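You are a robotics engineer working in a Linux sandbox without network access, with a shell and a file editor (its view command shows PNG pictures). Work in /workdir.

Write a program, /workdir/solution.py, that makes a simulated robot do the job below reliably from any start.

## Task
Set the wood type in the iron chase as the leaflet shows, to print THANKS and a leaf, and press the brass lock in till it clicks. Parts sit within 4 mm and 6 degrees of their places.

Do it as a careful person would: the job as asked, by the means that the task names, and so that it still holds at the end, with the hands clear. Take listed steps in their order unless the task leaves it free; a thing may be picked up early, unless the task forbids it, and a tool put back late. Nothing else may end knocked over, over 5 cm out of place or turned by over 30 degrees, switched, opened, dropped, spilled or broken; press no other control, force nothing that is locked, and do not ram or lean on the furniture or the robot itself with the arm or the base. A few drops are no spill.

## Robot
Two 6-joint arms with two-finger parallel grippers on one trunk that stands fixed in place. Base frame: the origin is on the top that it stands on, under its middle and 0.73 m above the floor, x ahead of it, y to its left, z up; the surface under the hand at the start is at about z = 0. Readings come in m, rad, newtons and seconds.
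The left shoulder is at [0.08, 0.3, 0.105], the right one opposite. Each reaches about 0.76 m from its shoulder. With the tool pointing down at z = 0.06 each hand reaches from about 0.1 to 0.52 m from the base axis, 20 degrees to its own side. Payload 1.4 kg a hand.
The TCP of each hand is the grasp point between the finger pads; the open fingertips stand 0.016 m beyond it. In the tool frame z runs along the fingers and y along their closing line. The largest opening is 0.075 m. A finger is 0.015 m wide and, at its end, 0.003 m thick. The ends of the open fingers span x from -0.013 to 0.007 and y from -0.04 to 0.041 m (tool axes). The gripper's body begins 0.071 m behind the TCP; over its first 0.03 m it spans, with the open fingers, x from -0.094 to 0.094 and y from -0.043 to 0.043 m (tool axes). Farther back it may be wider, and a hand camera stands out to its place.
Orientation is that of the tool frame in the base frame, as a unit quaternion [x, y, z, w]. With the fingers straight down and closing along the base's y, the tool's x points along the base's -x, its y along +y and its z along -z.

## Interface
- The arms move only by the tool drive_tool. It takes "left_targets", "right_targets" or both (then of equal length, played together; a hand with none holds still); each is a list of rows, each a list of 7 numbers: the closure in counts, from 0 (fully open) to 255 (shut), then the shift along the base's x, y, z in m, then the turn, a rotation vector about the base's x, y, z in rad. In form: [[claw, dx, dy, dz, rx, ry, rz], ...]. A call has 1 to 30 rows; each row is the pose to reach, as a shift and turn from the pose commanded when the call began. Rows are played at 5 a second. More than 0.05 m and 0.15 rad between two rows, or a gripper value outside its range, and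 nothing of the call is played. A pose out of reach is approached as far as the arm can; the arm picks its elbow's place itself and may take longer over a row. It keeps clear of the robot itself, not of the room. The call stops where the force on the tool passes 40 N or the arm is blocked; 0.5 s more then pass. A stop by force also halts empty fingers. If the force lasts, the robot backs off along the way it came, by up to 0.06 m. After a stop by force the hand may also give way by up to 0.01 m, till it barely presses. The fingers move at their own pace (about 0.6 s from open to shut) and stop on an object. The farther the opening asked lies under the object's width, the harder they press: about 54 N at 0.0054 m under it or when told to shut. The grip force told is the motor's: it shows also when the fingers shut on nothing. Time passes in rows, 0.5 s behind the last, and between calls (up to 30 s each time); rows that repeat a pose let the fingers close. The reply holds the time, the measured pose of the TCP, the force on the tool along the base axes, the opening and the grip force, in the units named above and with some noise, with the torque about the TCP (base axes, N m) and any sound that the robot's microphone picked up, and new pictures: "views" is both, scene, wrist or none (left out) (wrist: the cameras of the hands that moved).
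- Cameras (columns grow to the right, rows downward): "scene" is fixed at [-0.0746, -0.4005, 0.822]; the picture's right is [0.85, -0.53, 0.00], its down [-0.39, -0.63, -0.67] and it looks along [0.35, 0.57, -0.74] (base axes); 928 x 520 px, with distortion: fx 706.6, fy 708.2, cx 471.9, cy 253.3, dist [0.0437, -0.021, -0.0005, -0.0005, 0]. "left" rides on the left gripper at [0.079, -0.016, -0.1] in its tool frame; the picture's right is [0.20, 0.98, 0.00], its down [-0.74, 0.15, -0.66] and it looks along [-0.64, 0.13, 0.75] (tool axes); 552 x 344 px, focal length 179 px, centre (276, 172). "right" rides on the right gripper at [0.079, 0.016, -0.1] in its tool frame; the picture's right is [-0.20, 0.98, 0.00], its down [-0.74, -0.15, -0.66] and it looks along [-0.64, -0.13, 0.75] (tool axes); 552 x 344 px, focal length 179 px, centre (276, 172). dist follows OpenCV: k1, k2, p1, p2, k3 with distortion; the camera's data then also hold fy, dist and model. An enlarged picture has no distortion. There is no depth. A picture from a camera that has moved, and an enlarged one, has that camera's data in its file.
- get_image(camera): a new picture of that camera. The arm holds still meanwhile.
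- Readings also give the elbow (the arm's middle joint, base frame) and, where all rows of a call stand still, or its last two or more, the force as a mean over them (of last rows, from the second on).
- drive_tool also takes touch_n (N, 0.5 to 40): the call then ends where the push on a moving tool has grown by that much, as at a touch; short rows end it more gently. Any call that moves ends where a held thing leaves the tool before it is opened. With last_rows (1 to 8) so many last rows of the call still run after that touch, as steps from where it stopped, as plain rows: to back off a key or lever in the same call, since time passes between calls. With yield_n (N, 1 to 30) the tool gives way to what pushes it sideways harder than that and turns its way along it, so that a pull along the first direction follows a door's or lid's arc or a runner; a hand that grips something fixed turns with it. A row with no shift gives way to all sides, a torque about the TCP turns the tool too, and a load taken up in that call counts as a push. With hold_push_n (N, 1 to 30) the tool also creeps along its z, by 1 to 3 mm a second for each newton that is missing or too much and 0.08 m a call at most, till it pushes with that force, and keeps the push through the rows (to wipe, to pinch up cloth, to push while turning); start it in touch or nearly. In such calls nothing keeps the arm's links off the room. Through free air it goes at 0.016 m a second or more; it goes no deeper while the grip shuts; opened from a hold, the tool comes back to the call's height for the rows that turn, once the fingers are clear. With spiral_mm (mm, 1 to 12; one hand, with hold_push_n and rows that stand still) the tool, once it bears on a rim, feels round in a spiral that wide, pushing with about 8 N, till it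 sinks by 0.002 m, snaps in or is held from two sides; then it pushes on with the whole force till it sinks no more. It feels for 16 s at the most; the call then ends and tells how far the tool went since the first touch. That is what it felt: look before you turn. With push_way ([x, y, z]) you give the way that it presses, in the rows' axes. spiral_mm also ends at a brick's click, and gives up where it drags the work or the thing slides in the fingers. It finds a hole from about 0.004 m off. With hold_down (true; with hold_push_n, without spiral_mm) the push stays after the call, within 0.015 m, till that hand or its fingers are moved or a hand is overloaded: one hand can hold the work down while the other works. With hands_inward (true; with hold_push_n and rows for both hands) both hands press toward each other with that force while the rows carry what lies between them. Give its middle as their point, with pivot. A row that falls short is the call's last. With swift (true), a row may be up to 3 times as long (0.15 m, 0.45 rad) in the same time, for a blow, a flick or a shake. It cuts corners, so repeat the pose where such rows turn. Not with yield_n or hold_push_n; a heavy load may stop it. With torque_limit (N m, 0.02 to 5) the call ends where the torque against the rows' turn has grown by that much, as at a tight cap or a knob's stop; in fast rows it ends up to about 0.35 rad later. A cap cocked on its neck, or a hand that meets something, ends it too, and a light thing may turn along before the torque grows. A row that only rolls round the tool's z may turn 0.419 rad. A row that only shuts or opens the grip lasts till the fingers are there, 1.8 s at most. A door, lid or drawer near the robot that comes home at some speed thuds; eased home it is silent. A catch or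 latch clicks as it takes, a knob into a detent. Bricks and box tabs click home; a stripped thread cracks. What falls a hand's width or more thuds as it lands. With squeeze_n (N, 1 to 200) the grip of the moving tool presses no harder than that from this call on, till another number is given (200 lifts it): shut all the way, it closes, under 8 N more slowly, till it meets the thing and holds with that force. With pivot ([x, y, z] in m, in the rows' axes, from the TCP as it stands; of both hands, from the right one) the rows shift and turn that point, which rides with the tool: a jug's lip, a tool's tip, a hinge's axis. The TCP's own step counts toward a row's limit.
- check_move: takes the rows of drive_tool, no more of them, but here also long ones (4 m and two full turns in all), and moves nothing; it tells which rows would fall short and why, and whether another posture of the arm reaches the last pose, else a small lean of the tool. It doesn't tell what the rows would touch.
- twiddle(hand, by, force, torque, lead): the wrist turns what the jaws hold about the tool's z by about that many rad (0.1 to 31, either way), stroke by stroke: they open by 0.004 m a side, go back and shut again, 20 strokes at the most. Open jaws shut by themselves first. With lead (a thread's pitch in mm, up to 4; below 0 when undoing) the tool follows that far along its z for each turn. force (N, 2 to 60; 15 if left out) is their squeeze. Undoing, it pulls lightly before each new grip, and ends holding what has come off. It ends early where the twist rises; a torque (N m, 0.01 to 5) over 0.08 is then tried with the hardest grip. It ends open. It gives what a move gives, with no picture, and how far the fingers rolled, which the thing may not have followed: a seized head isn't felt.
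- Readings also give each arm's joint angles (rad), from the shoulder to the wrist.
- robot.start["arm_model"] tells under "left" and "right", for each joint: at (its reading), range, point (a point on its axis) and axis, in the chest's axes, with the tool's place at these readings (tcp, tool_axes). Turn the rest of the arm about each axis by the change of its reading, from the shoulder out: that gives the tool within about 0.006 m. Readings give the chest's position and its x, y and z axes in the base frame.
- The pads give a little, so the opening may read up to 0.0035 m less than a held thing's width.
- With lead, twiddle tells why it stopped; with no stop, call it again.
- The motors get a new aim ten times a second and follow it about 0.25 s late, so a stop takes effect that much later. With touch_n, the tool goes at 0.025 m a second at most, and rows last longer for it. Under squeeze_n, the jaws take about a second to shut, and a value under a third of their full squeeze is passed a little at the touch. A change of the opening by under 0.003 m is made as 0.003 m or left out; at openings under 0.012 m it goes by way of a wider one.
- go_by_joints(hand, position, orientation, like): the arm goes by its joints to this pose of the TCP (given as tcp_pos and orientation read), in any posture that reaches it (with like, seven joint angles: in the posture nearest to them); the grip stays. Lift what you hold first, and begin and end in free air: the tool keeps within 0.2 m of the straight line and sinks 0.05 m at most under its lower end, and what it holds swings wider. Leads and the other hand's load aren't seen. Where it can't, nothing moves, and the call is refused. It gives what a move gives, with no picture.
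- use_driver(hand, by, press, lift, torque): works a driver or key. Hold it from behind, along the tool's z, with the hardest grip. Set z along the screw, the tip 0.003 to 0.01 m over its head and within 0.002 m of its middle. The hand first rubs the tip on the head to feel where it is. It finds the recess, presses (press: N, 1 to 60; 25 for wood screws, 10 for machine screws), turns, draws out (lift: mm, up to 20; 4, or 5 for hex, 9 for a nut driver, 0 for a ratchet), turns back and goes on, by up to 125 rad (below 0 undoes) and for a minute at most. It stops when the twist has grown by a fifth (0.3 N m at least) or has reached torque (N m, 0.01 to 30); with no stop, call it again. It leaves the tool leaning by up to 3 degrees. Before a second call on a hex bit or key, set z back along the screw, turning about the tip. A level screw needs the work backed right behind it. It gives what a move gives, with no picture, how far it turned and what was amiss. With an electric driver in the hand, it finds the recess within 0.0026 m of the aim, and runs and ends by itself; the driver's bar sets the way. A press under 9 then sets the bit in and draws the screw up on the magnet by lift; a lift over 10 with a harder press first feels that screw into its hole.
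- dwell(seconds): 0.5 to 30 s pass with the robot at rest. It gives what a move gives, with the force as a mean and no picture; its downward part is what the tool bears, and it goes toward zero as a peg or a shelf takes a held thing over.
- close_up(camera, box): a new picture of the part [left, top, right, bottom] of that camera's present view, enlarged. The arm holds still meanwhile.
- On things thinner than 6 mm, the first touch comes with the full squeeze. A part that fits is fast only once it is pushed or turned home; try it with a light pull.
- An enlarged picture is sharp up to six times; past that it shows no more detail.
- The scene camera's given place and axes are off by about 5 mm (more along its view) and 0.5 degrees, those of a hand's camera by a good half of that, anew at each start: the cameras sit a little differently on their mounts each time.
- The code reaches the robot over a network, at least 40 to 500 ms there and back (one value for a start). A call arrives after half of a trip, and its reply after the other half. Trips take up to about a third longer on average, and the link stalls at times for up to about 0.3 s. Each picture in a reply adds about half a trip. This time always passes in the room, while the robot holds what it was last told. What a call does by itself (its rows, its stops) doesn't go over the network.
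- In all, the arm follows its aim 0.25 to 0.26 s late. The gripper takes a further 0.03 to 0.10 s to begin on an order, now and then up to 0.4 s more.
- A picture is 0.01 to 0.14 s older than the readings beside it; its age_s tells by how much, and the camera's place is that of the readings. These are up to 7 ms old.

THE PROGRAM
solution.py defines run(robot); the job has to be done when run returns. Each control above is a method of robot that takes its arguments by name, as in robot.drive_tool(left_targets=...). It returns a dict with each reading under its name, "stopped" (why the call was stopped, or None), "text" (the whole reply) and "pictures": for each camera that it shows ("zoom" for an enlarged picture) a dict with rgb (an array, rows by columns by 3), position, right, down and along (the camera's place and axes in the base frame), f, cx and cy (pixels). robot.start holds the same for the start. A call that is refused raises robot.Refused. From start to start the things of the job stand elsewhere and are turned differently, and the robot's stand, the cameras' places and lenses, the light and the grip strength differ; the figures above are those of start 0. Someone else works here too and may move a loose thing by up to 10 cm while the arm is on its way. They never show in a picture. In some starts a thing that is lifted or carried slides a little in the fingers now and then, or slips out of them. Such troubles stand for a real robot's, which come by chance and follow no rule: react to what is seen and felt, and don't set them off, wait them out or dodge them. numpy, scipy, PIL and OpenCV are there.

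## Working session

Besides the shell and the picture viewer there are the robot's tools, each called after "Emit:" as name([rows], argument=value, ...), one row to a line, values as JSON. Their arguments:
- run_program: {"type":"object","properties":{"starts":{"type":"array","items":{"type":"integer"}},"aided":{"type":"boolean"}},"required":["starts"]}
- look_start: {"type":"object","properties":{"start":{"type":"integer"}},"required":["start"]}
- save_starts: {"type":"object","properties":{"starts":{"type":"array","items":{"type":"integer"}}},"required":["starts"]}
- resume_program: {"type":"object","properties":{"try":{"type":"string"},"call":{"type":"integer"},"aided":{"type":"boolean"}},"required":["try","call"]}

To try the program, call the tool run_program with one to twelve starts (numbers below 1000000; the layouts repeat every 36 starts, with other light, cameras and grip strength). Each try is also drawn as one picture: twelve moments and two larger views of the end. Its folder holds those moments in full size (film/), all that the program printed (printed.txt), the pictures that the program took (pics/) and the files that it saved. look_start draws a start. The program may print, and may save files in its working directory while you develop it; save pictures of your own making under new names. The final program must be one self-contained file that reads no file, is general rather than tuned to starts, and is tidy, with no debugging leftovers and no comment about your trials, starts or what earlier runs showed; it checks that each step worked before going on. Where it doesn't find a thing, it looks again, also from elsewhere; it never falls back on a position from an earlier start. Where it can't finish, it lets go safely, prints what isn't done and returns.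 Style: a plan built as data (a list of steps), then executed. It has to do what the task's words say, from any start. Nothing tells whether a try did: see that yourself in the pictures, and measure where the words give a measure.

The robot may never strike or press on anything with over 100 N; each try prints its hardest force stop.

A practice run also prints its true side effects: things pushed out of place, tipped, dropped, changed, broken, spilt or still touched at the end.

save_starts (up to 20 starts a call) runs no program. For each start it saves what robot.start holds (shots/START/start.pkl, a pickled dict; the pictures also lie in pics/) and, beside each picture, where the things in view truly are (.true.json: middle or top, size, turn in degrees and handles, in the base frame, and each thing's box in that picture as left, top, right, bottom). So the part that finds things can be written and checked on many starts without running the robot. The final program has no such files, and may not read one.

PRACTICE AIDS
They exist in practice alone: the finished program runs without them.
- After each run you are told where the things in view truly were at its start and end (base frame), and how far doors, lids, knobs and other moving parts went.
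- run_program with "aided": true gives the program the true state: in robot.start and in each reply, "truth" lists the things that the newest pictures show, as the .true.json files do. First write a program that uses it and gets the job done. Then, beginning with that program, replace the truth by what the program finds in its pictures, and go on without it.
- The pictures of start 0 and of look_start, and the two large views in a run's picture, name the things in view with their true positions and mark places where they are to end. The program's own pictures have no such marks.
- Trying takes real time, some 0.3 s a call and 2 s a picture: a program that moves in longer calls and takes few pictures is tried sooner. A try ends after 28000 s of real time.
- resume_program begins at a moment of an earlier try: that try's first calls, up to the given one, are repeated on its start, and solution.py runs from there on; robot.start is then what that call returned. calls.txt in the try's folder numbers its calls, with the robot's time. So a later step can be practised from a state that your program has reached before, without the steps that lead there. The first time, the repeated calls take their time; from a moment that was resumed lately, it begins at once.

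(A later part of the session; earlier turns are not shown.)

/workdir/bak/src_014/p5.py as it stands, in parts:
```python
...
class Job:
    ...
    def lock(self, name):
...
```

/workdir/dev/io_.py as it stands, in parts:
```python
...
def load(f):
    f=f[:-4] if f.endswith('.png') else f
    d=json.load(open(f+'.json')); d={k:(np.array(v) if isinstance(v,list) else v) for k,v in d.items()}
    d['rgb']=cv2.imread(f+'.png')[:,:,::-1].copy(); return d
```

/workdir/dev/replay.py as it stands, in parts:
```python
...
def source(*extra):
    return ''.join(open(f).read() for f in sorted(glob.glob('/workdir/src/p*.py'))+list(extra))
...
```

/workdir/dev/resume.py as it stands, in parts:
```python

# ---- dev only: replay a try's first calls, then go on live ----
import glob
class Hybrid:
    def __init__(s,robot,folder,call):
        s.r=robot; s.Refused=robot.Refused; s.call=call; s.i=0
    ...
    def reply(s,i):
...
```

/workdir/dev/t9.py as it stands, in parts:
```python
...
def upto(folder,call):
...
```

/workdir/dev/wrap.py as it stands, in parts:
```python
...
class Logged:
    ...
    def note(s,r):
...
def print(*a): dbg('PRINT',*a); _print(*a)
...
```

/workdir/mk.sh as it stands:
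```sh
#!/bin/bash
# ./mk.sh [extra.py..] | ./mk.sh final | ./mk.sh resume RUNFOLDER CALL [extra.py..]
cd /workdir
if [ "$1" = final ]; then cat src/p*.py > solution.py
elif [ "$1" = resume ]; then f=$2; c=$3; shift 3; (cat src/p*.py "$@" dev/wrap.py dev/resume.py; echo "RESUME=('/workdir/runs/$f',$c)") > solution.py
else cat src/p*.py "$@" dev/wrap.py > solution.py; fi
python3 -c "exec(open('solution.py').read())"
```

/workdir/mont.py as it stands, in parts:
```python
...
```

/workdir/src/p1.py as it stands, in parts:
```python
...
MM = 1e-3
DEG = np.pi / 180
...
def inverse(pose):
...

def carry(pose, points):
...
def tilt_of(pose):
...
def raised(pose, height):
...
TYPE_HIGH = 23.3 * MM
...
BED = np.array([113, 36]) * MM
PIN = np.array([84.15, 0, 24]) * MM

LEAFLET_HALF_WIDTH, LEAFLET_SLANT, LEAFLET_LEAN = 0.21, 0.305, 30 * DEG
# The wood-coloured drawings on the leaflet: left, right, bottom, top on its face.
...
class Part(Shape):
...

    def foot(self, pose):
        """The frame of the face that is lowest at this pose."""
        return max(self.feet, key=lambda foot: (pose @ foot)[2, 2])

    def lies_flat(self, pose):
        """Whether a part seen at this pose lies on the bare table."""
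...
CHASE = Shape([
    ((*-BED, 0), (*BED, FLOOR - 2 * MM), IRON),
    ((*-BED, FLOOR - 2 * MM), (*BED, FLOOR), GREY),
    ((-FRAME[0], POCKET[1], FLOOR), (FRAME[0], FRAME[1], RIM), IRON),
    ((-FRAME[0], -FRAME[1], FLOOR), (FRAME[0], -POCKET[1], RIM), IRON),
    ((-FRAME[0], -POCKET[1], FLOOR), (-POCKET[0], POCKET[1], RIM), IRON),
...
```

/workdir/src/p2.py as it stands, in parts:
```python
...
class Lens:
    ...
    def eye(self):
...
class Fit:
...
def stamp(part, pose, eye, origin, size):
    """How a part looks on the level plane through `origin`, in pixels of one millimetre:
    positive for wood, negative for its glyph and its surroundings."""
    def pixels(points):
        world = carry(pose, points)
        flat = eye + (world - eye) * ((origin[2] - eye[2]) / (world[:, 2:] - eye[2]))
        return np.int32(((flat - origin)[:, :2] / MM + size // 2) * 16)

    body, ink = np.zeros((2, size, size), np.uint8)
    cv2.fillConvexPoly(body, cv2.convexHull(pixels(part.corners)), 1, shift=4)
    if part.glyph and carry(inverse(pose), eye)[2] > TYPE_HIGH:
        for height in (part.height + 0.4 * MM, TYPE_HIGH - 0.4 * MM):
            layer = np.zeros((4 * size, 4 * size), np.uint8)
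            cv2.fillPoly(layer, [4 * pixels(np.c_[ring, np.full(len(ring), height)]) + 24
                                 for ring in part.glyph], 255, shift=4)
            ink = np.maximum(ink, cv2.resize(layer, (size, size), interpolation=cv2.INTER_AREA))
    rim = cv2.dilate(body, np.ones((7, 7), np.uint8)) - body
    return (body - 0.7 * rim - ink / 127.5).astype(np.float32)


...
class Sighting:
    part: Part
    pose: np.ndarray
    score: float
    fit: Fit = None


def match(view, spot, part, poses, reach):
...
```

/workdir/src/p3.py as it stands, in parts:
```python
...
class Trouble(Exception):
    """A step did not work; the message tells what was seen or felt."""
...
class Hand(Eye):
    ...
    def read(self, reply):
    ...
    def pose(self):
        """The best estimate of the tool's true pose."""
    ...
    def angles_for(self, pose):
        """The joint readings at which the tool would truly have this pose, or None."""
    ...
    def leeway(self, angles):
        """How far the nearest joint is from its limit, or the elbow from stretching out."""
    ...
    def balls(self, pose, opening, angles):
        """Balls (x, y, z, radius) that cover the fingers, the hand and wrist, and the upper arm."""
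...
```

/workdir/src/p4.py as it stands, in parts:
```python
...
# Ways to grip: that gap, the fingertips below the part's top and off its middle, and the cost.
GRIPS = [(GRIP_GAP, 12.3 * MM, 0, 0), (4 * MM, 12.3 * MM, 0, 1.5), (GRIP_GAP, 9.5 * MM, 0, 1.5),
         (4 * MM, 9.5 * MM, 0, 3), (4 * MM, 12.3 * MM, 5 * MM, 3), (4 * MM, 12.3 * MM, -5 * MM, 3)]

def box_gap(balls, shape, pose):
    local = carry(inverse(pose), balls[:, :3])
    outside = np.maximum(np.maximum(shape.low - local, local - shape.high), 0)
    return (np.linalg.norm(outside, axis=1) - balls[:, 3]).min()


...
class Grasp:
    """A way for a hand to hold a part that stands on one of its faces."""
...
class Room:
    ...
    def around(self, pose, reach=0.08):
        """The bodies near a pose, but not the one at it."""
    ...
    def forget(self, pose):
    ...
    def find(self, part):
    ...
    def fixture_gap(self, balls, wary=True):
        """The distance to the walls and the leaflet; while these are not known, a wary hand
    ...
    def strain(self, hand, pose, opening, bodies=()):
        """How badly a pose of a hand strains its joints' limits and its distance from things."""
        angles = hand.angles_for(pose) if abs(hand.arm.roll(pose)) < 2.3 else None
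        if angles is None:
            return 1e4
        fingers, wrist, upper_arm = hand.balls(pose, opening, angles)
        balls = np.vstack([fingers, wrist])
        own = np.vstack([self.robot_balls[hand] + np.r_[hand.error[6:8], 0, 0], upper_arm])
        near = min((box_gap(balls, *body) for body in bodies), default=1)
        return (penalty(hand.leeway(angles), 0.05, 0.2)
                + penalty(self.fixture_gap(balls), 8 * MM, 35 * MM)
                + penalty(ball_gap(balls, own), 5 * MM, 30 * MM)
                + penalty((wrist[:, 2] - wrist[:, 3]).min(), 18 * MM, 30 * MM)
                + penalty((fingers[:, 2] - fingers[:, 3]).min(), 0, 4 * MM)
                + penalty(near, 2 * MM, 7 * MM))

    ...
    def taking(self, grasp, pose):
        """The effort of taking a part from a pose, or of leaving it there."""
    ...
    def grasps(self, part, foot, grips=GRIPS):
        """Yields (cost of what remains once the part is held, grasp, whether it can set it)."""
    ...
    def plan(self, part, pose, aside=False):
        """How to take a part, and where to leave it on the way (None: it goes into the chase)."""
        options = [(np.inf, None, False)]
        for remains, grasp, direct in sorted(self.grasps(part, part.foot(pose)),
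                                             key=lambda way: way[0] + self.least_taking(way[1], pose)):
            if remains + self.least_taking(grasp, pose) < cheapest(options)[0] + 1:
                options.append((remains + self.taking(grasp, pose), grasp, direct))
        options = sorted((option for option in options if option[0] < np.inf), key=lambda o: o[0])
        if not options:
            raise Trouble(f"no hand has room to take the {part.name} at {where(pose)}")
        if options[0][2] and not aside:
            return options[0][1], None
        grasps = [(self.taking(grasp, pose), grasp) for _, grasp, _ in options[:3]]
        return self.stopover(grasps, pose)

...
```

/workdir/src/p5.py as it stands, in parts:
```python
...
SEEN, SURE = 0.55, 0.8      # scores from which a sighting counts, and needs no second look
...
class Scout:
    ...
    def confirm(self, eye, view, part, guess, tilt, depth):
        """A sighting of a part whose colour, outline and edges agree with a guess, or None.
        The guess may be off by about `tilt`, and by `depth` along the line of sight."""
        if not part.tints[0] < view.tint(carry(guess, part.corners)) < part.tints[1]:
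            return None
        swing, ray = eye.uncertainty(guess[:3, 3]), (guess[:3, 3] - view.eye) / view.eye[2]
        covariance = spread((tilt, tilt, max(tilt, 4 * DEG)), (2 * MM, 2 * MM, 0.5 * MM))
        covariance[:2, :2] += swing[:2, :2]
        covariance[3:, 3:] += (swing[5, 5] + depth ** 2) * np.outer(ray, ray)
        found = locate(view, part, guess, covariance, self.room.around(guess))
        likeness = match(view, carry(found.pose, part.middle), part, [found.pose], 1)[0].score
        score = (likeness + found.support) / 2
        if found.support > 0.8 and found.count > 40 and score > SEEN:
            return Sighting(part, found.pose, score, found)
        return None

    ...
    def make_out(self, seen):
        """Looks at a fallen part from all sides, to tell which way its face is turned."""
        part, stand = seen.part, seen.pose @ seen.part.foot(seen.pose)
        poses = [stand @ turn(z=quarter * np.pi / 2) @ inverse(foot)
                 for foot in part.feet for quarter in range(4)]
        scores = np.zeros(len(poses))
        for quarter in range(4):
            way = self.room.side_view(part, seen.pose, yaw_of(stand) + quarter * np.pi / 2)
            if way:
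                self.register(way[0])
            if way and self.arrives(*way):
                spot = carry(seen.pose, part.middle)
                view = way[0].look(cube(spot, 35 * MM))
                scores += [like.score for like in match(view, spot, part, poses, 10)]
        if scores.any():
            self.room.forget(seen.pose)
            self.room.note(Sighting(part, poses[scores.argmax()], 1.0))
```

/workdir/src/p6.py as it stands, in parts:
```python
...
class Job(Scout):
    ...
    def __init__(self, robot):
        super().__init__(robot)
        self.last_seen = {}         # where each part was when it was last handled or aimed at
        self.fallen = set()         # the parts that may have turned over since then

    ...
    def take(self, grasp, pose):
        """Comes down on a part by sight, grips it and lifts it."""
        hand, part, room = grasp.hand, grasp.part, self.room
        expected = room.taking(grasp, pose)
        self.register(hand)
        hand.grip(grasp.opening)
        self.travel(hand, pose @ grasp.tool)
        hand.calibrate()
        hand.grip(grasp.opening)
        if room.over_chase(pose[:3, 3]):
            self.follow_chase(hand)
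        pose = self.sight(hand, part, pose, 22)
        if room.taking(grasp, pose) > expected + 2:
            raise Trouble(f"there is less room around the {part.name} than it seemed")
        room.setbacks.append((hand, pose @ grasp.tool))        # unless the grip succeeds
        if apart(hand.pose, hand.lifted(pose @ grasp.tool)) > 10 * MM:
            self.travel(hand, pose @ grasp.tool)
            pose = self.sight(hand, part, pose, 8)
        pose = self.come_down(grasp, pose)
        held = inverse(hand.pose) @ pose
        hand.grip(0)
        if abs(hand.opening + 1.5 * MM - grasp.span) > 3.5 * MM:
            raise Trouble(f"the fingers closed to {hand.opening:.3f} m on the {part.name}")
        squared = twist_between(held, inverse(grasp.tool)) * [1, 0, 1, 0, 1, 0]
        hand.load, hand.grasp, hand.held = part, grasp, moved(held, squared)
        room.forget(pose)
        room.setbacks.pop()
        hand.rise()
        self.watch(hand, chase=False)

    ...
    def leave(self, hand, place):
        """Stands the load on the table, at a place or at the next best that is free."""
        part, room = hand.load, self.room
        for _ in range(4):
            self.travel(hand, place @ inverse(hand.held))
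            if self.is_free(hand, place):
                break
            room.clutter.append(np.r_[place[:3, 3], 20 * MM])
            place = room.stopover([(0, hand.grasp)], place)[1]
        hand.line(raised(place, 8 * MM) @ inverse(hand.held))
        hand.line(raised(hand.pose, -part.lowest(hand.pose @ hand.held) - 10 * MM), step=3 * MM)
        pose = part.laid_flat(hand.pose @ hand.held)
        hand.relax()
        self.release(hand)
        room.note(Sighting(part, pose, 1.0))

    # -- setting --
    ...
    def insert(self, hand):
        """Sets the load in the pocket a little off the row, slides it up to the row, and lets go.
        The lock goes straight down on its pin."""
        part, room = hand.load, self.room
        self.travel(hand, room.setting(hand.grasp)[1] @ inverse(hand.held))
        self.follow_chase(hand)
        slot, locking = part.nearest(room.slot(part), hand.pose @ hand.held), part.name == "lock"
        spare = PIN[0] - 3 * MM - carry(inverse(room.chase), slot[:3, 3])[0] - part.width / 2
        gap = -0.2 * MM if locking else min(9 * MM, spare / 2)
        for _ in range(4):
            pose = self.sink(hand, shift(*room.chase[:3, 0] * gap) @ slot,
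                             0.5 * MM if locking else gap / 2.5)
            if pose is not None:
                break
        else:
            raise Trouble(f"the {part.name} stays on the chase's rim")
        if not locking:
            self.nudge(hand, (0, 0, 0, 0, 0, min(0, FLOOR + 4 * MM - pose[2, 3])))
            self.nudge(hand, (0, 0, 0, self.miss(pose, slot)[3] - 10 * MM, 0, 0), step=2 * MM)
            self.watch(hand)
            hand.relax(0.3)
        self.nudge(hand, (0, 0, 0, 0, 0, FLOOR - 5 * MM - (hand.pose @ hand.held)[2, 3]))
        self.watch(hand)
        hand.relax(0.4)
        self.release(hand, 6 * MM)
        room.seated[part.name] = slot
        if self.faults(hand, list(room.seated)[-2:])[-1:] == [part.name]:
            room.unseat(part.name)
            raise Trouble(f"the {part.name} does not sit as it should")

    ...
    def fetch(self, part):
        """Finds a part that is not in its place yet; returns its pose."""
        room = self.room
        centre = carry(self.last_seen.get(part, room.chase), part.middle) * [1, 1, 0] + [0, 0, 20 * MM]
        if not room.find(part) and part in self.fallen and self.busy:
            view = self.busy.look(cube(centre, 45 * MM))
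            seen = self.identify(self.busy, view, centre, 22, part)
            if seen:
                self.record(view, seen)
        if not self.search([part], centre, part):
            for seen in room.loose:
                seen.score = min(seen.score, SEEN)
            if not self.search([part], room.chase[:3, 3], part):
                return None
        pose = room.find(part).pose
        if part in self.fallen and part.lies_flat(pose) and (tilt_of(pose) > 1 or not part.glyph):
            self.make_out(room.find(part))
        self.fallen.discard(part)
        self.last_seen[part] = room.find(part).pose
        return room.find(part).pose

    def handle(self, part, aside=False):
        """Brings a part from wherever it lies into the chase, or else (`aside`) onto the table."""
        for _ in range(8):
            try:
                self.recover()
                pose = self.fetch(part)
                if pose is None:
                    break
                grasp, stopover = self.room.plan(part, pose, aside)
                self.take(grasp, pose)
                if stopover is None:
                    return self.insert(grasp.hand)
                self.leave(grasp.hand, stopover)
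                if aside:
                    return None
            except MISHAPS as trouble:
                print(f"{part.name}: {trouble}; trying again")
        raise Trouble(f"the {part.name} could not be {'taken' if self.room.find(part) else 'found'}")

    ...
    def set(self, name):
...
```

Emit:
run_program(starts=[0,0,0], aided=true)

```text
start 0: the program ran to its end; ended at 78 s after 61 calls; force stops 0; side effects: none; picture: runs/018_start0/film.png
truly, at the start (base frame, m): leaf block middle [0.288, 0.358, 0.012], turned -1.0 degrees; letter s block middle [0.245, -0.044, 0.012], turned 90.0 degrees; letter k block middle [0.233, 0.159, 0.012], turned 44.0 degrees; letter n block middle [0.433, 0.181, 0.012], turned 67.0 degrees; letter a block middle [0.228, 0.091, 0.012], turned 36.0 degrees; letter h block middle [0.376, -0.1, 0.012], turned -167.0 degrees; letter t block middle [0.426, 0.309, 0.012], turned 128.0 degrees; brass lock middle [0.255, 0.238, 0.011], turned -138.0 degrees; leaf pane middle [0.365, -0.307, 0.01], turned -165.0 degrees; leaf pane middle [0.48, -0.307, 0.01], turned 35.0 degrees; leaf pane middle [0.345, -0.235, 0.01], turned 91.0 degrees; leaf pane middle [0.479, -0.228, 0.01], turned 134.0 degrees; iron chase middle [0.34, 0.11, 0.012], turned -90.0 degrees; large silicone mat middle [0.36, -0.49, 0.001], turned -90.0 degrees; leaf frame middle [0.36, -0.492, 0.006], turned -90.0 degrees; thanks type leaflet middle [0.57, 0.079, 0.133], turned -91.0 degrees
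truly, at the end (base frame, m): leaf block middle [0.288, 0.358, 0.012], turned -1.0 degrees; letter s block middle [0.245, -0.044, 0.012], turned 90.0 degrees; letter k block middle [0.233, 0.159, 0.012], turned 44.0 degrees; letter n block middle [0.433, 0.181, 0.012], turned 67.0 degrees; letter a block middle [0.228, 0.091, 0.012], turned 36.0 degrees; letter h block middle [0.376, -0.1, 0.012], turned -167.0 degrees; letter t block middle [0.426, 0.309, 0.012], turned 128.0 degrees; brass lock middle [0.277, 0.224, 0.011], turned -17.0 degrees; leaf pane middle [0.25, -0.329, 0.01], turned 74.0 degrees; leaf pane middle [0.237, -0.241, 0.01], turned 89.0 degrees; leaf pane middle [0.365, -0.307, 0.01], turned -165.0 degrees; leaf pane middle [0.345, -0.235, 0.01], turned 91.0 degrees; iron chase middle [0.34, 0.11, 0.012], turned -90.0 degrees; large silicone mat middle [0.36, -0.49, 0.001], turned -90.0 degrees; leaf frame middle [0.36, -0.492, 0.006], turned -90.0 degrees; leaf pane middle [0.48, -0.307, 0.01], turned 35.0 degrees
lock: injected slip; trying again
```

```bash
cd /workdir && grep -E "inject|scenario" runs/018_start0/dbg.txt; python3 - <<'E'
import pickle
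L=pickle.load(open('runs/018_start0/log.pkl','rb'))
print([t for l in L[-8:] for t in l[2].get('truth',[]) if 'lock' in t['name']][-1])
E
python3 mont.py m.png 2 640 $(ls runs/018_start0/pics/*_zoom.png | tail -4)
```

```text
[0] PRINT scenario {'lock': ['table', -60, 0, 0]}
[39] PRINT inject lock ['table', -60, 0, 0] (259,241,51 -16d t26)
[42] PRINT lock: injected slip; trying again
{'name': 'brass lock', 'centre': [0.277, 0.224, 0.011], 'size': [0.022, 0.032, 0.022], 'yaw': -17.0, 'tilt': 90, 'foot_top_z': [0.0, 0.022]}
```

View /workdir/m.png

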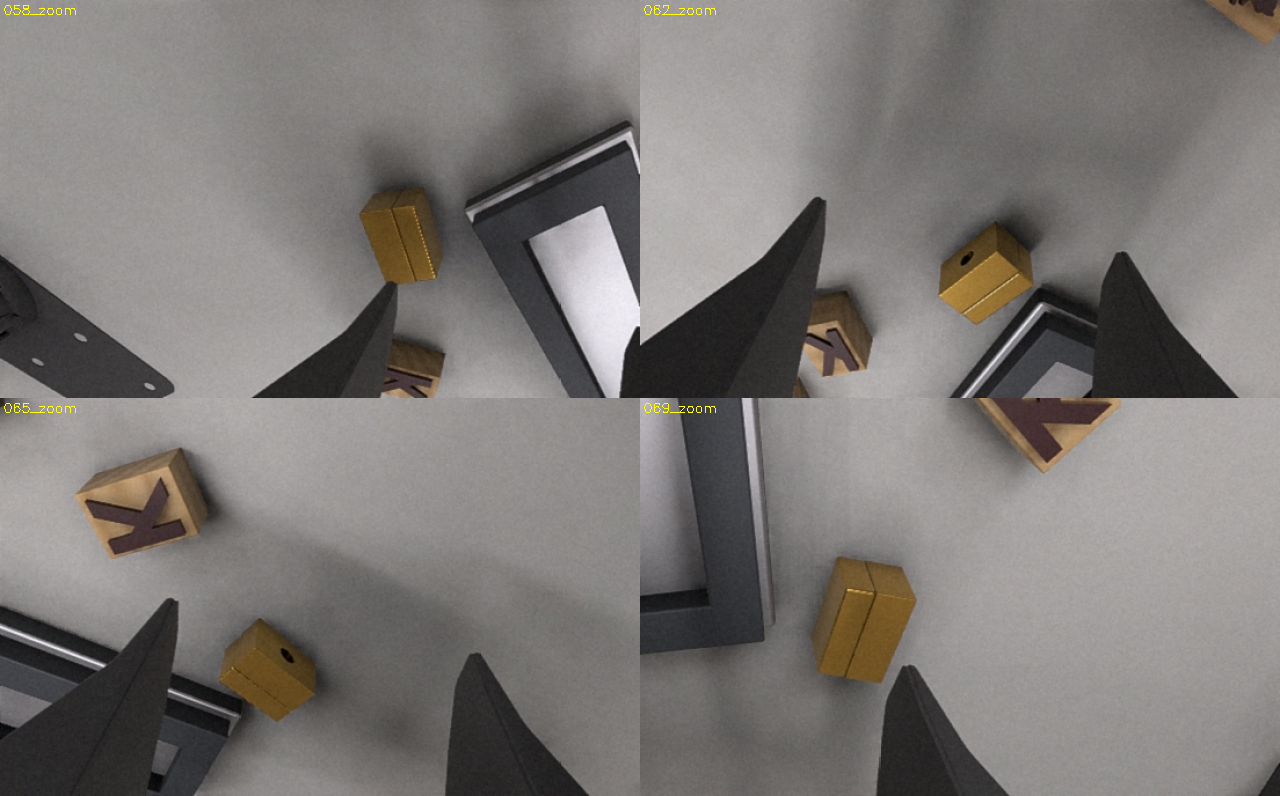

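```bash
cd /workdir && cat > dev/ed.py <<'E'
p1,p2,p3,p4,p5,p6=(f'/workdir/src/p{i}.py' for i in range(1,7))
def sub(f,a,b,n=1):
    s=open(f).read(); assert s.count(a)>=1,(f,a); assert n==0 or s.count(a)==n,(f,a,s.count(a)); open(f,'w').write(s.replace(a,b))
def between(f,a,b,new):
    s=open(f).read(); i=s.index(a); j=s.index(b,i); open(f,'w').write(s[:i]+new+s[j:])
E
python3 - <<'E'
exec(open('dev/ed.py').read())
sub(p1,'''PIN = np.array([84.15, 0, 24]) * MM
''','''PIN = np.array([84.15, 0, 24]) * MM
HOLE = np.array([(np.cos(a), np.sin(a), 0) for a in np.arange(0, 360, 30) * DEG]) * 3.5 * MM
''')
between(p2,"    if part.glyph and carry(inverse(pose), eye)[2] > TYPE_HIGH:","    rim = cv2.dilate",'''    for rings in part.marks(carry(inverse(pose), eye)):
        layer = np.zeros((4 * size, 4 * size), np.uint8)
        cv2.fillPoly(layer, [4 * pixels(ring) + 24 for ring in rings], 255, shift=4)
        ink = np.maximum(ink, cv2.resize(layer, (size, size), interpolation=cv2.INTER_AREA))
''')
sub(p1,'''    def foot(self, pose):''','''    def marks(self, eye):
        """Layers of outlines that show dark from `eye`: the glyph, or the hole under the lock."""
        if not self.glyph:
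            return [[HOLE]] * bool(eye[2] < 0)
        return [[np.c_[ring, np.full(len(ring), height)] for ring in self.glyph]
                for height in (self.height + 0.4 * MM, TYPE_HIGH - 0.4 * MM) if eye[2] > TYPE_HIGH]

    def foot(self, pose):''')
sub(p2,'''    fit: Fit = None
''','''    fit: Fit = None
    all_round: bool = False     # whether its hidden faces are known too
''')
sub(p5,"        score = (likeness + found.support) / 2\n","        score = (likeness + found.support) / 2 - 0.04 * (tilt_of(found.pose) > 1)\n")
sub(p5,"        scores = np.zeros(len(poses))\n","        scores = np.array([0.01 * pose[2, 2] for pose in poses])\n")
sub(p5,'''        if scores.any():
            self.room.forget(seen.pose)
            self.room.note(Sighting(part, poses[scores.argmax()], 1.0))''','''        if scores.max() > SEEN:
            self.room.note(Sighting(part, poses[scores.argmax()], 1.0, all_round=True))''')
sub(p6,"        room.note(Sighting(part, pose, 1.0))\n","        room.note(Sighting(part, pose, 1.0, all_round=hand.load_known))\n")
sub(p6,"        room.note(Sighting(part, pose, 1.0, all_round=hand.load_known))\n","        room.note(Sighting(part, pose, 1.0, all_round=part not in self.fallen))\n")
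between(p6,"        pose = room.find(part).pose\n        if part in self.fallen","        self.last_seen[part] = room.find",'''        seen = room.find(part)
        hidden = tilt_of(seen.pose) > 1 or (part in self.fallen and not part.glyph)
        if hidden and not seen.all_round and part.lies_flat(seen.pose):
            self.make_out(seen)
''')
sub(p6,'''        room.setbacks.pop()
''','''        room.setbacks.pop()
        self.fallen.discard(part)
''')
sub(p6,'''        else:
            raise Trouble(f"the {part.name} stays on the chase's rim")''','''        else:
            self.fallen.add(part)
            raise Trouble(f"the {part.name} stays on the chase's rim")''')
sub(p6,'''        self.fallen = set()         # the parts that may have turned over since then''','''        self.fallen = set()         # the parts that may have turned over unseen''')
E
cat > dev/inject.json <<'E'
[{"leaf":["table",-60,0,0],"S":["chase",0,0,18,0],"K":["chase",0,9,18,0],"N":["table",50,20,0],"A":["chase",-22,0,20,0],"H":["chase",0,3,12,20],"T":["chase",-4,0,18,0],"lock":["table",-60,0,0]},
 {"leaf":["chase",-14,0,18,0],"S":["table",-60,0,0],"K":["table",55,20,0],"N":["chase",0,-5,25,8],"A":["chase",0,16,20,0],"H":["chase",-30,4,20,20],"T":["table",-45,20,40],"lock":["chase",0,2,18,0]}]
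E
./mk.sh dev/inject.py
```

```text
(no output)
```

Emit:
run_program(starts=[0,16], aided=true)

```text
start 0: the program ran to its end; ended at 310 s after 224 calls; force stops 0; side effects: none; picture: runs/019_start0/film.png
truly, at the start (base frame, m): leaf block middle [0.288, 0.358, 0.012], turned -1.0 degrees; letter s block middle [0.245, -0.044, 0.012], turned 90.0 degrees; letter k block middle [0.233, 0.159, 0.012], turned 44.0 degrees; letter n block middle [0.433, 0.181, 0.012], turned 67.0 degrees; letter a block middle [0.228, 0.091, 0.012], turned 36.0 degrees; letter h block middle [0.376, -0.1, 0.012], turned -167.0 degrees; letter t block middle [0.426, 0.309, 0.012], turned 128.0 degrees; brass lock middle [0.255, 0.238, 0.011], turned -138.0 degrees; leaf pane middle [0.365, -0.307, 0.01], turned -165.0 degrees; leaf pane middle [0.48, -0.307, 0.01], turned 35.0 degrees; leaf pane middle [0.345, -0.235, 0.01], turned 91.0 degrees; leaf pane middle [0.479, -0.228, 0.01], turned 134.0 degrees; iron chase middle [0.34, 0.11, 0.012], turned -90.0 degrees; large silicone mat middle [0.36, -0.49, 0.001], turned -90.0 degrees; leaf frame middle [0.36, -0.492, 0.006], turned -90.0 degrees; thanks type leaflet middle [0.57, 0.079, 0.133], turned -91.0 degrees
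truly, at the end (base frame, m): leaf block middle [0.34, 0.19, 0.024], turned -90.0 degrees; letter s block middle [0.341, 0.158, 0.029], turned 91.0 degrees; letter k block middle [0.233, 0.159, 0.012], turned 44.0 degrees; letter n block middle [0.433, 0.181, 0.012], turned 67.0 degrees; letter a block middle [0.228, 0.091, 0.012], turned 36.0 degrees; letter h block middle [0.376, -0.1, 0.012], turned -167.0 degrees; letter t block middle [0.426, 0.309, 0.012], turned 128.0 degrees; brass lock middle [0.255, 0.238, 0.011], turned -138.0 degrees; leaf pane middle [0.25, -0.329, 0.01], turned 74.0 degrees; leaf pane middle [0.237, -0.241, 0.01], turned 89.0 degrees; leaf pane middle [0.365, -0.307, 0.01], turned -165.0 degrees; leaf pane middle [0.345, -0.235, 0.01], turned 91.0 degrees; iron chase middle [0.34, 0.11, 0.012], turned -90.0 degrees; large silicone mat middle [0.36, -0.49, 0.001], turned -90.0 degrees; leaf frame middle [0.36, -0.492, 0.006], turned -90.0 degrees; leaf pane middle [0.48, -0.307, 0.01], turned 35.0 degrees
leaf: injected slip; trying again
leaf: the leaf lies otherwise than it seemed; trying again
S: injected slip; trying again
S: there is less room around the S than it seemed; trying again
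S: no hand has room to take the S at (0.355, 0.167, 0.017); trying again
S: no hand has room to take the S at (0.355, 0.167, 0.017); trying again
S: no hand has room to take the S at (0.355, 0.167, 0.017); trying again
S: no hand has room to take the S at (0.355, 0.167, 0.017); trying again
S: no hand has room to take the S at (0.355, 0.167, 0.017); trying again
S: no hand has room to take the S at (0.355, 0.167, 0.017); trying again
set: the S could not be taken; trying again
S: no hand has room to take the S at (0.355, 0.167, 0.017); trying again
S: no hand has room to take the S at (0.355, 0.167, 0.017); trying again
S: no hand has room to take the S at (0.355, 0.167, 0.017); trying again
S: no hand has room to take the S at (0.355, 0.167, 0.017); trying again
S: no hand has room to take the S at (0.355, 0.167, 0.017); trying again
S: no hand has room to take the S at (0.355, 0.167, 0.017); trying again
S: no hand has room to take the S at (0.355, 0.167, 0.017); trying again
S: no hand has room to take the S at (0.355, 0.167, 0.017); trying again
set: the S could not be taken; trying again
S: no hand has room to take the S at (0.355, 0.167, 0.017); trying again
S: no hand has room to take the S at (0.355, 0.167, 0.017); trying again
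S: no hand has room to take the S at (0.355, 0.167, 0.017); trying again
S: no hand has room to take the S at (0.355, 0.167, 0.017); trying again
S: no hand has room to take the S at (0.355, 0.167, 0.017); trying again
S: no hand has room to take the S at (0.355, 0.167, 0.017); trying again
S: no hand has room to take the S at (0.355, 0.167, 0.017); trying again
S: no hand has room to take the S at (0.355, 0.167, 0.017); trying again
Stopped: the S could not be taken. Not done: set S, set K, set N, set A, set H, set T, proofread, set lock, press lock, inspect.

start 16: the program ran to its end; ended at 499 s after 381 calls; force stops 0; side effects: none; picture: runs/019_start16/film.png
truly, at the start (base frame, m): leaf block middle [0.226, 0.326, 0.012], turned 162.0 degrees; letter s block middle [0.311, -0.164, 0.012], turned -163.0 degrees; letter k block middle [0.389, 0.38, 0.012], turned 40.0 degrees; letter n block middle [0.205, 0.073, 0.012], turned 27.0 degrees; letter a block middle [0.126, -0.069, 0.012], turned 164.0 degrees; letter h block middle [0.101, 0.151, 0.012], turned 173.0 degrees; letter t block middle [0.221, 0.205, 0.012], turned 70.0 degrees; brass lock middle [0.261, -0.101, 0.011], turned -154.0 degrees; leaf pane middle [0.365, -0.307, 0.01], turned -165.0 degrees; leaf pane middle [0.48, -0.307, 0.01], turned 35.0 degrees; leaf pane middle [0.345, -0.235, 0.01], turned 91.0 degrees; leaf pane middle [0.479, -0.228, 0.01], turned 134.0 degrees; leaf pane middle [0.25, -0.329, 0.01], turned 74.0 degrees; leaf pane middle [0.237, -0.241, 0.01], turned 89.0 degrees; thanks type leaflet middle [0.535, 0.126, 0.133], turned -85.0 degrees; iron chase middle [0.34, 0.11, 0.012], turned -90.0 degrees
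truly, at the end (base frame, m): leaf block middle [0.34, 0.19, 0.024], turned -90.0 degrees; letter s block middle [0.34, 0.165, 0.024], turned -90.0 degrees; letter k block middle [0.34, 0.144, 0.024], turned -90.0 degrees; letter n block middle [0.335, 0.12, 0.03], turned 92.0 degrees; letter a block middle [0.126, -0.069, 0.012], turned 164.0 degrees; letter h block middle [0.101, 0.151, 0.012], turned 173.0 degrees; letter t block middle [0.221, 0.205, 0.012], turned 70.0 degrees; brass lock middle [0.261, -0.101, 0.011], turned -154.0 degrees; leaf pane middle [0.25, -0.329, 0.01], turned 74.0 degrees; leaf pane middle [0.237, -0.241, 0.01], turned 89.0 degrees; leaf pane middle [0.365, -0.307, 0.01], turned -165.0 degrees; leaf pane middle [0.345, -0.235, 0.01], turned 91.0 degrees; iron chase middle [0.34, 0.11, 0.012], turned -90.0 degrees; large silicone mat middle [0.36, -0.49, 0.001], turned -90.0 degrees; leaf frame middle [0.36, -0.492, 0.006], turned -90.0 degrees; leaf pane middle [0.48, -0.307, 0.01], turned 35.0 degrees
leaf: injected slip; trying again
S: the left hand has no clear way to (0.325, -0.059, 0.070); trying again
K: injected slip; trying again
N: injected slip; trying again
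N: no hand has room to take the N at (0.336, 0.123, 0.018); trying again
N: no hand has room to take the N at (0.336, 0.123, 0.018); trying again
N: no hand has room to take the N at (0.336, 0.123, 0.018); trying again
N: no hand has room to take the N at (0.336, 0.123, 0.018); trying again
N: no hand has room to take the N at (0.336, 0.123, 0.018); trying again
N: no hand has room to take the N at (0.336, 0.123, 0.018); trying again
N: no hand has room to take the N at (0.336, 0.123, 0.018); trying again
set: the N could not be taken; trying again
N: no hand has room to take the N at (0.336, 0.123, 0.018); trying again
N: no hand has room to take the N at (0.336, 0.123, 0.018); trying again
N: no hand has room to take the N at (0.336, 0.123, 0.018); trying again
N: no hand has room to take the N at (0.336, 0.123, 0.018); trying again
N: no hand has room to take the N at (0.336, 0.123, 0.018); trying again
N: no hand has room to take the N at (0.336, 0.123, 0.018); trying again
N: no hand has room to take the N at (0.336, 0.123, 0.018); trying again
N: no hand has room to take the N at (0.336, 0.123, 0.018); trying again
set: the N could not be taken; trying again
N: no hand has room to take the N at (0.336, 0.123, 0.018); trying again
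N: no hand has room to take the N at (0.336, 0.123, 0.018); trying again
N: no hand has room to take the N at (0.336, 0.123, 0.018); trying again
N: no hand has room to take the N at (0.336, 0.123, 0.018); trying again
N: no hand has room to take the N at (0.336, 0.123, 0.018); trying again
N: no hand has room to take the N at (0.336, 0.123, 0.018); trying again
N: no hand has room to take the N at (0.336, 0.123, 0.018); trying again
N: no hand has room to take the N at (0.336, 0.123, 0.018); trying again
Stopped: the N could not be taken. Not done: set N, set A, set H, set T, proofread, set lock, press lock, inspect.
```

```bash
cd /workdir && for r in 0 16; do echo "## $r"; grep -vE "watch|no hand has room|study|=====|faults" runs/019_start$r/dbg.txt | awk '/inject /{f=1} f' | cut -c1-260 | sed -E 's/( [a-zA-Z]+:[01]\.[0-9]+\/[0-9]+){4,}/ .../' | head -42; done; python3 mont.py m.png 2 640 $(ls runs/019_start0/pics/*_zoom.png | tail -2) $(ls runs/019_start16/pics/*_zoom.png | tail -2)
```

```text
## 0
[40] PRINT inject leaf ['table', -60, 0, 0] (319,348,53 11d t59)
[43] PRINT leaf: injected slip; trying again
[46]   id left {lock0.84 K0.77} K:0.19/40 T:0.37/70 <0.75t0 0.72t0 0.71t0> ... -> None at [310.3 347.5] TRUE leaf [261 329  12] -177d
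[48]   id left {N0.48 leaf0.44} N:0.42/93 leaf:0.45/102 K:0.43/55 <0.57t36 0.52t18 0.51t18> ... -> None at [566.0 342.0] TRUE t [426 3
[49]   id left {lock0.83 T0.40} <0.95t90 0.95t90 0.95t90> ... -> None at [264.0 346.0] TRUE leaf [261 329  12] -177d t180
[49]   id left {K0.76 T0.74} K:0.21/44 T:0.29/58 leaf:0.28/59 <0.70t0 0.68t0 0.68t0> ... -> None at [330.0 368.0] TRUE leaf [261 329 
[50]   id left {N0.66 K0.62} N:0.24/4 K:0.32/12 H:0.05/3 <0.63t36 0.61t36 0.60t36> ... -> None at [332.0 208.0] TRUE lock [255 238  11] -
[51]   id left {lock0.70 K0.59} K:0.48/71 T:0.74/99 <0.72t18 0.71t36 0.70t18> ... -> None at [498.0 346.0] TRUE t [426 309  12] 128d t
[51]   id left {lock0.81 leaf0.37} <0.96t72 0.96t72 0.94t124> ... -> None at [446.0 340.0] TRUE t [426 309  12] 128d t0
[53]   id scene {lock0.85 T0.65} <0.87t162 0.87t162 0.86t126> ... -> leaf 0.86 (269,343,18 2d t177) TRUE leaf [261 329  12] -177d t1
[67]   make_out (268,338,23 2d t180) -> (268,338,23 2d t180) up [-0.0  0.0 -1.0] TRUE leaf [261 329  12] -177d t180
[67] plan leaf (268,338,23 2d t180) left y90 lean30 g8 c0 e1.1 via (277,315,23 -150d t114) cpu 20
[71]   sight leaf:1.00/174 (266,340,23 3d t180) TRUE leaf [261 329  12] -177d t180
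[73]   sight leaf:1.00/166 (265,341,23 3d t180) TRUE leaf [261 329  12] -177d t180
[82]   is_free True (277,315,23 -150d t114)
[89] plan leaf (280,308,16 -150d t90) left y90 lean30 g8 c0 e1.1 via (325,293,7 150d t24) cpu 21
[93]   id left leaf:0.76/161 {K0.70 T0.61} K:0.19/9 T:0.81/46 S:0.67/34 <0.78t90 0.78t36 0.78t36> ... -> leaf 0.78 (282,310,16 30
[93] PRINT leaf: the leaf lies otherwise than it seemed; trying again
[107]   make_out (282,310,16 30d t90) -> (282,310,16 30d t90) up [-0.5  0.9  0.0] TRUE leaf [270 306  16] 30d t90
[107] plan leaf (282,310,16 30d t90) left y-90 lean30 g8 c0 e1.1 via (325,293,7 0d t24) cpu 23
[112]   id left leaf:0.87/187 {K0.65 lock0.60} K:0.77/27 T:0.48/10 <0.79t90 0.78t90 0.77t36> ... -> leaf 0.78 (282,311,16 30d t9
[115]   sight leaf:0.95/201 (281,310,16 30d t90) TRUE leaf [270 306  16] 30d t90
[124]   is_free True (325,293,7 0d t24)
[131] plan leaf (326,292,0 0d t0) left y0 lean0 g8 c0 e0.0 via None cpu 24
[135]   id left {leaf0.79 A0.64} leaf:0.97/202 A:0.62/125 -> leaf 0.90 (328,284,-2 4d t0) TRUE leaf [322 272  12] 4d t0
[138]   id left {leaf0.82 A0.65} leaf:0.97/195 -> leaf 0.91 (327,283,-0 4d t0) TRUE leaf [322 272  12] 4d t0
[169] plan S (252,-37,0 90d t0) left y180 lean0 g8 c0 e0.0 via None cpu 26
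[173]   id left {S0.82 N0.59} S:1.00/175 -> S 0.88 (253,-40,1 90d t1) TRUE s [245 -44  12] 90d t0
[176]   id left {S0.85 N0.60} S:0.99/167 -> S 0.89 (251,-41,0 90d t1) TRUE s [245 -44  12] 90d t0
[186] PRINT inject S ['chase', 0, 0, 18, 0] (349,165,45 90d t1)
[189] PRINT S: injected slip; trying again
[192]   id left {S0.44 K0.40} S:0.60/46 K:0.19/15 N:0.21/19 <0.51t36 0.51t36 0.49t36> ... -> S 0.73 (354,165,18 91d t27) TRUE s [341 158  29] 91d t26
[192] plan S (354,165,18 91d t27) left y-90 lean11 g4 c3 e13.0 via (325,293,1 -30d t2) cpu 29
[197]   sight ch:0.99/510 S:1.00/163 (355,167,17 91d t28) TRUE s [341 158  29] 91d t26
[197] PRINT S: there is less room around the S than it seemed; trying again
[203] PRINT set: the S could not be taken; trying again
[212] PRINT set: the S could not be taken; trying again
[221] PRINT Stopped: the S could not be taken. Not done: set S, set K, set N, set A, set H, set T, proofread, set lock, press lock, inspect.
[224] cpu 39 pics 71
## 16
[48] PRINT inject leaf ['chase', -14, 0, 18, 0] (349,200,42 -90d t0)
[51] PRINT leaf: injected slip; trying again
[54]   id left {lock0.65 K0.52} K:0.45/20 <0.85t56 0.85t56 0.83t54> ... -> leaf 0.89 (349,193,26 -50d t90) TRUE leaf [340 17
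[54] plan leaf (349,193,26 -50d t90) left y0 lean30 g8 c0 e1.5 via (250,141,6 0d t24) cpu 12
[59]   sight ch:0.90/385 leaf:1.00/109 (349,192,25 21d t90) TRUE leaf [340 175  27] -92d t90
[62]   sight leaf:1.00/138 (349,192,26 30d t91) TRUE leaf [340 175  27] -92d t90
[71]   is_free True (250,141,6 0d t24)
[78] plan leaf (252,139,0 -0d t0) left y0 lean0 g8 c0 e0.0 via None cpu 12
[82]   id left {leaf0.84 A0.61} leaf:0.99/204 -> leaf 0.91 (259,140,-0 2d t1) TRUE leaf [250 135  12] 2d t0
[84]   id left {leaf0.84 A0.63} leaf:0.97/200 -> leaf 0.90 (259,140,-0 1d t1) TRUE leaf [250 135  12] 2d t0
[117] plan S (319,-167,0 17d t0) right y0 lean0 g8 c0 e0.0 via (325,-59,0 30d t0) cpu 15
[123] register right ch:0.95/845 err [-0.4  0.3 -0.1  1.1 -0.7  0.2] [10.6  5.0] cal True
[127]   id right {S0.77 N0.57} S:1.00/178 -> S 0.91 (319,-159,-2 17d t0) TRUE s [ 311 -164   12] -163d t0
[130]   id right {S0.84 K0.60} S:0.98/169 -> S 0.91 (318,-158,-0 18d t0) TRUE s [ 311 -164   12] -163d t0
[139]   is_free True (325,-59,0 30d t0)
[147] plan S (326,-58,0 30d t0) left y180 lean0 g8 c0 e0.0 via None cpu 16
[154]   id left {S0.79 N0.61} S:1.00/177 -> S 0.88 (329,-64,1 30d t1) TRUE s [319 -64  12] -150d t0
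[156]   id left {S0.83 K0.62} S:1.00/167 -> S 0.90 (329,-63,1 30d t1) TRUE s [319 -64  12] -150d t0
[161] PRINT S: the left hand has no clear way to (0.325, -0.059, 0.070); trying again
[166]   is_free True (325,-59,0 30d t0)
[172] plan S (325,-61,0 30d t0) left y180 lean0 g8 c0 e0.0 via None cpu 17
[176]   id left {S0.78 N0.60} S:1.00/180 -> S 0.89 (324,-59,0 31d t1) TRUE s [314 -60  12] -149d t0
[178]   id left {S0.84 N0.61} S:1.00/168 -> S 0.91 (325,-58,0 31d t0) TRUE s [314 -60  12] -149d t0
[209] plan K (399,385,0 40d t0) left y0 lean15 g8 c0 e0.5 via None cpu 19
[214]   id left {K0.85 N0.66} K:1.00/172 -> K 0.94 (394,392,-3 40d t1) TRUE k [389 380  12] 40d t0
[216]   id left {K0.89 N0.72} K:1.00/163 -> K 0.95 (394,391,0 40d t0) TRUE k [389 380  12] 40d t0
[224] TEXT left hand out of reach, approached as far as the arm can: row 5 (row 5: joint 4 at its end (1 is at the shoulder); short by 0.001 
[224] PRINT inject K ['table', 55, 20, 0] (335,292,66 -2d t36)
[227] PRINT K: injected slip; trying again
[230]   id left {K0.25 N0.24} -> None at [346.0 291.9] TRUE leaf [340 190  24] -90d t0
[232]   id left {lock0.82 T0.62} <0.88t90 0.87t90 0.87t90> ... -> K 0.92 (279,397,9 107d t89) TRUE k [268 383  11] 98d t90
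[242]   make_out (280,395,11 26d t90) -> (259,385,11 -154d t90) up [0.9 0.4 0.0] TRUE k [268 383  11] 98d t90
[242] plan K (259,385,11 -154d t90) left y105 lean15 g8 c0 e0.3 via (285,321,11 30d t90) cpu 21
[247]   sight K:1.00/78 (263,387,11 -154d t90) TRUE k [268 383  11] 98d t90
[249]   sight K:0.99/78 (263,387,11 -154d t90) TRUE k [268 383  11] 98d t90
[259]   is_free True (285,321,11 30d t90)
[266] plan K (285,322,11 30d t90) left y0 lean30 g8 c0 e1.1 via (275,291,4 -120d t24) cpu 22
[270]   sight K:0.99/191 (287,321,11 31d t90) TRUE k [270 308  11] -149d t90
[272]   sight K:0.97/183 (287,321,11 31d t90) TRUE k [270 308  11] -149d t90
[282]   is_free True (275,291,4 -120d t24)
[289] plan K (277,295,0 -121d t0) left y0 lean0 g8 c0 e0.0 via None cpu 23
[293]   id left {K0.77 N0.59} K:1.00/167 -> K 0.90 (278,298,-0 -121d t0) TRUE k [269 291  12] -120d t0
```

View /workdir/m.png

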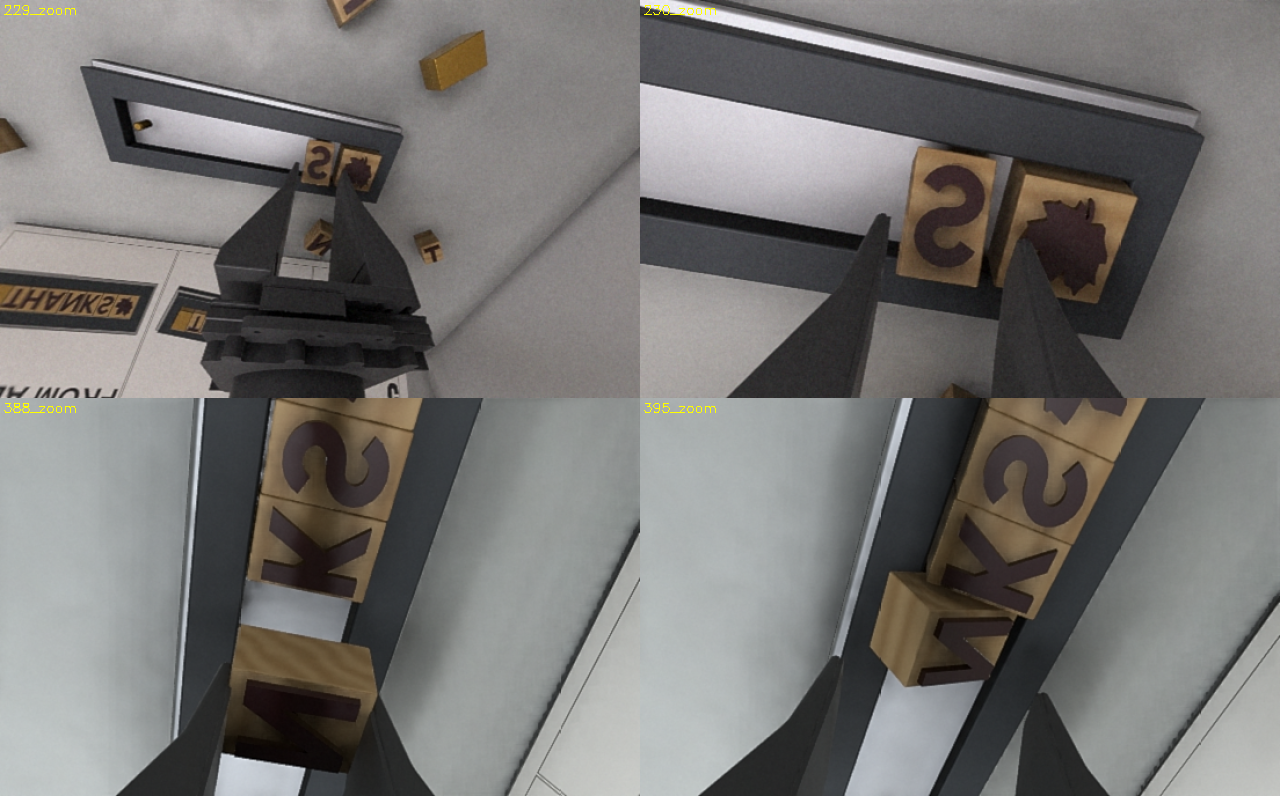

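```bash
cd /workdir && python3 - <<'E'
exec(open('dev/ed.py').read())
between(p4,"GRIPS = [","\n\ndef box_gap",'''GRIPS = [(gap * MM, depth * MM, aside * MM, cost) for gap, depth, aside, cost in [
    (8, 12.3, 0, 0), (4, 12.3, 0, 1.5), (8, 9.5, 0, 1.5), (4, 9.5, 0, 3), (4, 12.3, 5, 3),
    (4, 12.3, -5, 3), (4, 7.5, 0, 5), (4, 7.5, 5, 6), (4, 7.5, -5, 6)]]
''')
sub(p4,"near = min((box_gap(balls, *body) for body in bodies), default=1)","near = min((box_gap(balls, shape, place) + 4 * MM * (shape is CHASE)     # it may be touched\n                    for shape, place in bodies), default=1)")
sub(p6,'''                grasp, stopover = self.room.plan(part, pose, aside)
                self.take''','''                grasp, stopover = self.room.plan(part, pose, aside)
                self.take''')
sub(p4,'''        if not options:
            raise Trouble(f"no hand''','''        if not options:
            self.forget(pose)
            raise Trouble(f"no hand''')
E
cat > dev/t16.py <<'E'
import sys; sys.path.insert(0,'dev')
from t9 import upto
from replay import source
for run,call,name in (("019_start0",198,'S'),("019_start16",378,'N')):
    g0,R=upto(run,call); j=g0['JOB'][0]; old=j.room
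    g={}; exec(source(),g)
    import types
    new=g['Job'](types.SimpleNamespace(start=R.start)); room=new.room
    room.chase,room.leaflet,room.walls,room.seated=old.chase,old.leaflet,old.walls,old.seated
    room.loose=[g['Sighting'](g['PARTS'][s.part.name],s.pose,s.score) for s in old.loose]
    for a,b in zip(new.hands,j.hands): a.error=b.error
    part=g['PARTS'][name]; pose=room.find(part).pose
    res=[(room.taking(gr,pose),gr) for _,gr,_ in room.grasps(part,part.foot(pose))]
    for c,gr in sorted(res,key=lambda r:r[0])[:5]: print(name,round(c,1),gr.hand.side,gr.span,gr.cost,round(g['lean_of'](gr.tool)/g['DEG']),round(g['lean_of'](pose@gr.tool)/g['DEG']))
E
python3 dev/t16.py | grep -v "trying again"
```

```text
S 6.8 left 0.032 5 15 31
S 6.9 left 0.032 5 15 31
S 6.9 left 0.02 6 30 2
S 6.9 left 0.02 6 38 10
S 7.1 left 0.032 5 15 31
Stopped: the N could not be taken. Not done: set N, set A, set H, set T, proofread, set lock, press lock, inspect.
N 12.8 left 0.024 6 45 12
N 14.4 left 0.024 6 30 5
N 19.1 right 0.032 6 45 52
N 20.4 right 0.032 5 45 52
N inf left 0.032 0 0 34
```

```bash
cd /workdir && cat >> dev/t16.py <<'E'
globals().update(g); hand=new.hands[0]
print('leaflet',room.leaflet[:3,3], 'pose',(inverse(room.chase)@pose).round(3))
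for q in (0,2):
  for p in (0,15,-15):
   for grip in GRIPS[6:]:
    gr=Grasp(hand,part,part.foot(pose),q,p*DEG,grip); tool=pose@gr.tool; a=hand.angles_for(tool)
    if a is None: continue
    f,w,u=hand.balls(tool,gr.opening,a); B=np.vstack([f,w])
    print(q,p,round(grip[2]/MM),'lee %.2f fix %.0f'%(hand.leeway(a),room.fixture_gap(B)/MM),[(getattr(s,'name','ch'),round(box_gap(B,s,pl)/MM,1).item()) for s,pl in room.around(pose,.06)],'%.1f'%room.strain(hand,raised(tool,.042),gr.opening))
E
python3 dev/t16.py | tail -22
```

```text
leaflet [0.4 0.1 0.0] pose [[-1.0 -0.0 -0.1 -0.0]
 [-0.0 -0.8  0.6 -0.0]
 [-0.0  0.6  0.8  0.0]
 [ 0.0  0.0  0.0  1.0]]
0 0 0 lee -0.05 fix -17 [('ch', -4.0), ('S', 21.7), ('K', 5.0)] 20.2
0 0 5 lee -0.05 fix -18 [('ch', -4.0), ('S', 17.7), ('K', 1.8)] 19.8
0 0 -5 lee -0.05 fix -16 [('ch', -4.0), ('S', 25.9), ('K', 9.2)] 20.5
0 15 0 lee 0.09 fix -22 [('ch', -3.9), ('S', 16.1), ('K', 3.2)] 7.1
0 15 5 lee 0.09 fix -22 [('ch', -4.0), ('S', 12.3), ('K', 0.7)] 7.3
0 15 -5 lee 0.09 fix -21 [('ch', -3.6), ('S', 20.2), ('K', 7.2)] 6.9
0 -15 0 lee -0.22 fix -11 [('ch', -4.0), ('S', 28.6), ('K', 7.8)] 56.1
0 -15 5 lee -0.21 fix -11 [('ch', -4.0), ('S', 24.0), ('K', 3.7)] 53.6
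0 -15 -5 lee -0.23 fix -10 [('ch', -3.8), ('S', 32.9), ('K', 12.0)] 58.7
2 0 0 lee -0.14 fix -4 [('ch', -4.0), ('S', 29.0), ('K', 7.0)] 36.4
2 0 5 lee -0.15 fix -3 [('ch', -4.0), ('S', 33.9), ('K', 11.8)] 38.4
2 0 -5 lee -0.13 fix -5 [('ch', -4.0), ('S', 24.1), ('K', 2.0)] 34.5
2 15 0 lee -0.30 fix 4 [('ch', -3.7), ('S', 29.6), ('K', 6.8)] 87.7
2 15 5 lee -0.31 fix 5 [('ch', -3.5), ('S', 34.6), ('K', 11.8)] 96.5
2 15 -5 lee -0.28 fix 3 [('ch', -3.9), ('S', 24.6), ('K', 1.8)] 80.2
2 -15 0 lee 0.00 fix -11 [('ch', -4.0), ('S', 25.8), ('K', 5.6)] 13.6
2 -15 5 lee 0.00 fix -10 [('ch', -4.0), ('S', 30.3), ('K', 10.0)] 13.7
2 -15 -5 lee 0.00 fix -12 [('ch', -4.0), ('S', 21.5), ('K', 2.0)] 13.6
```

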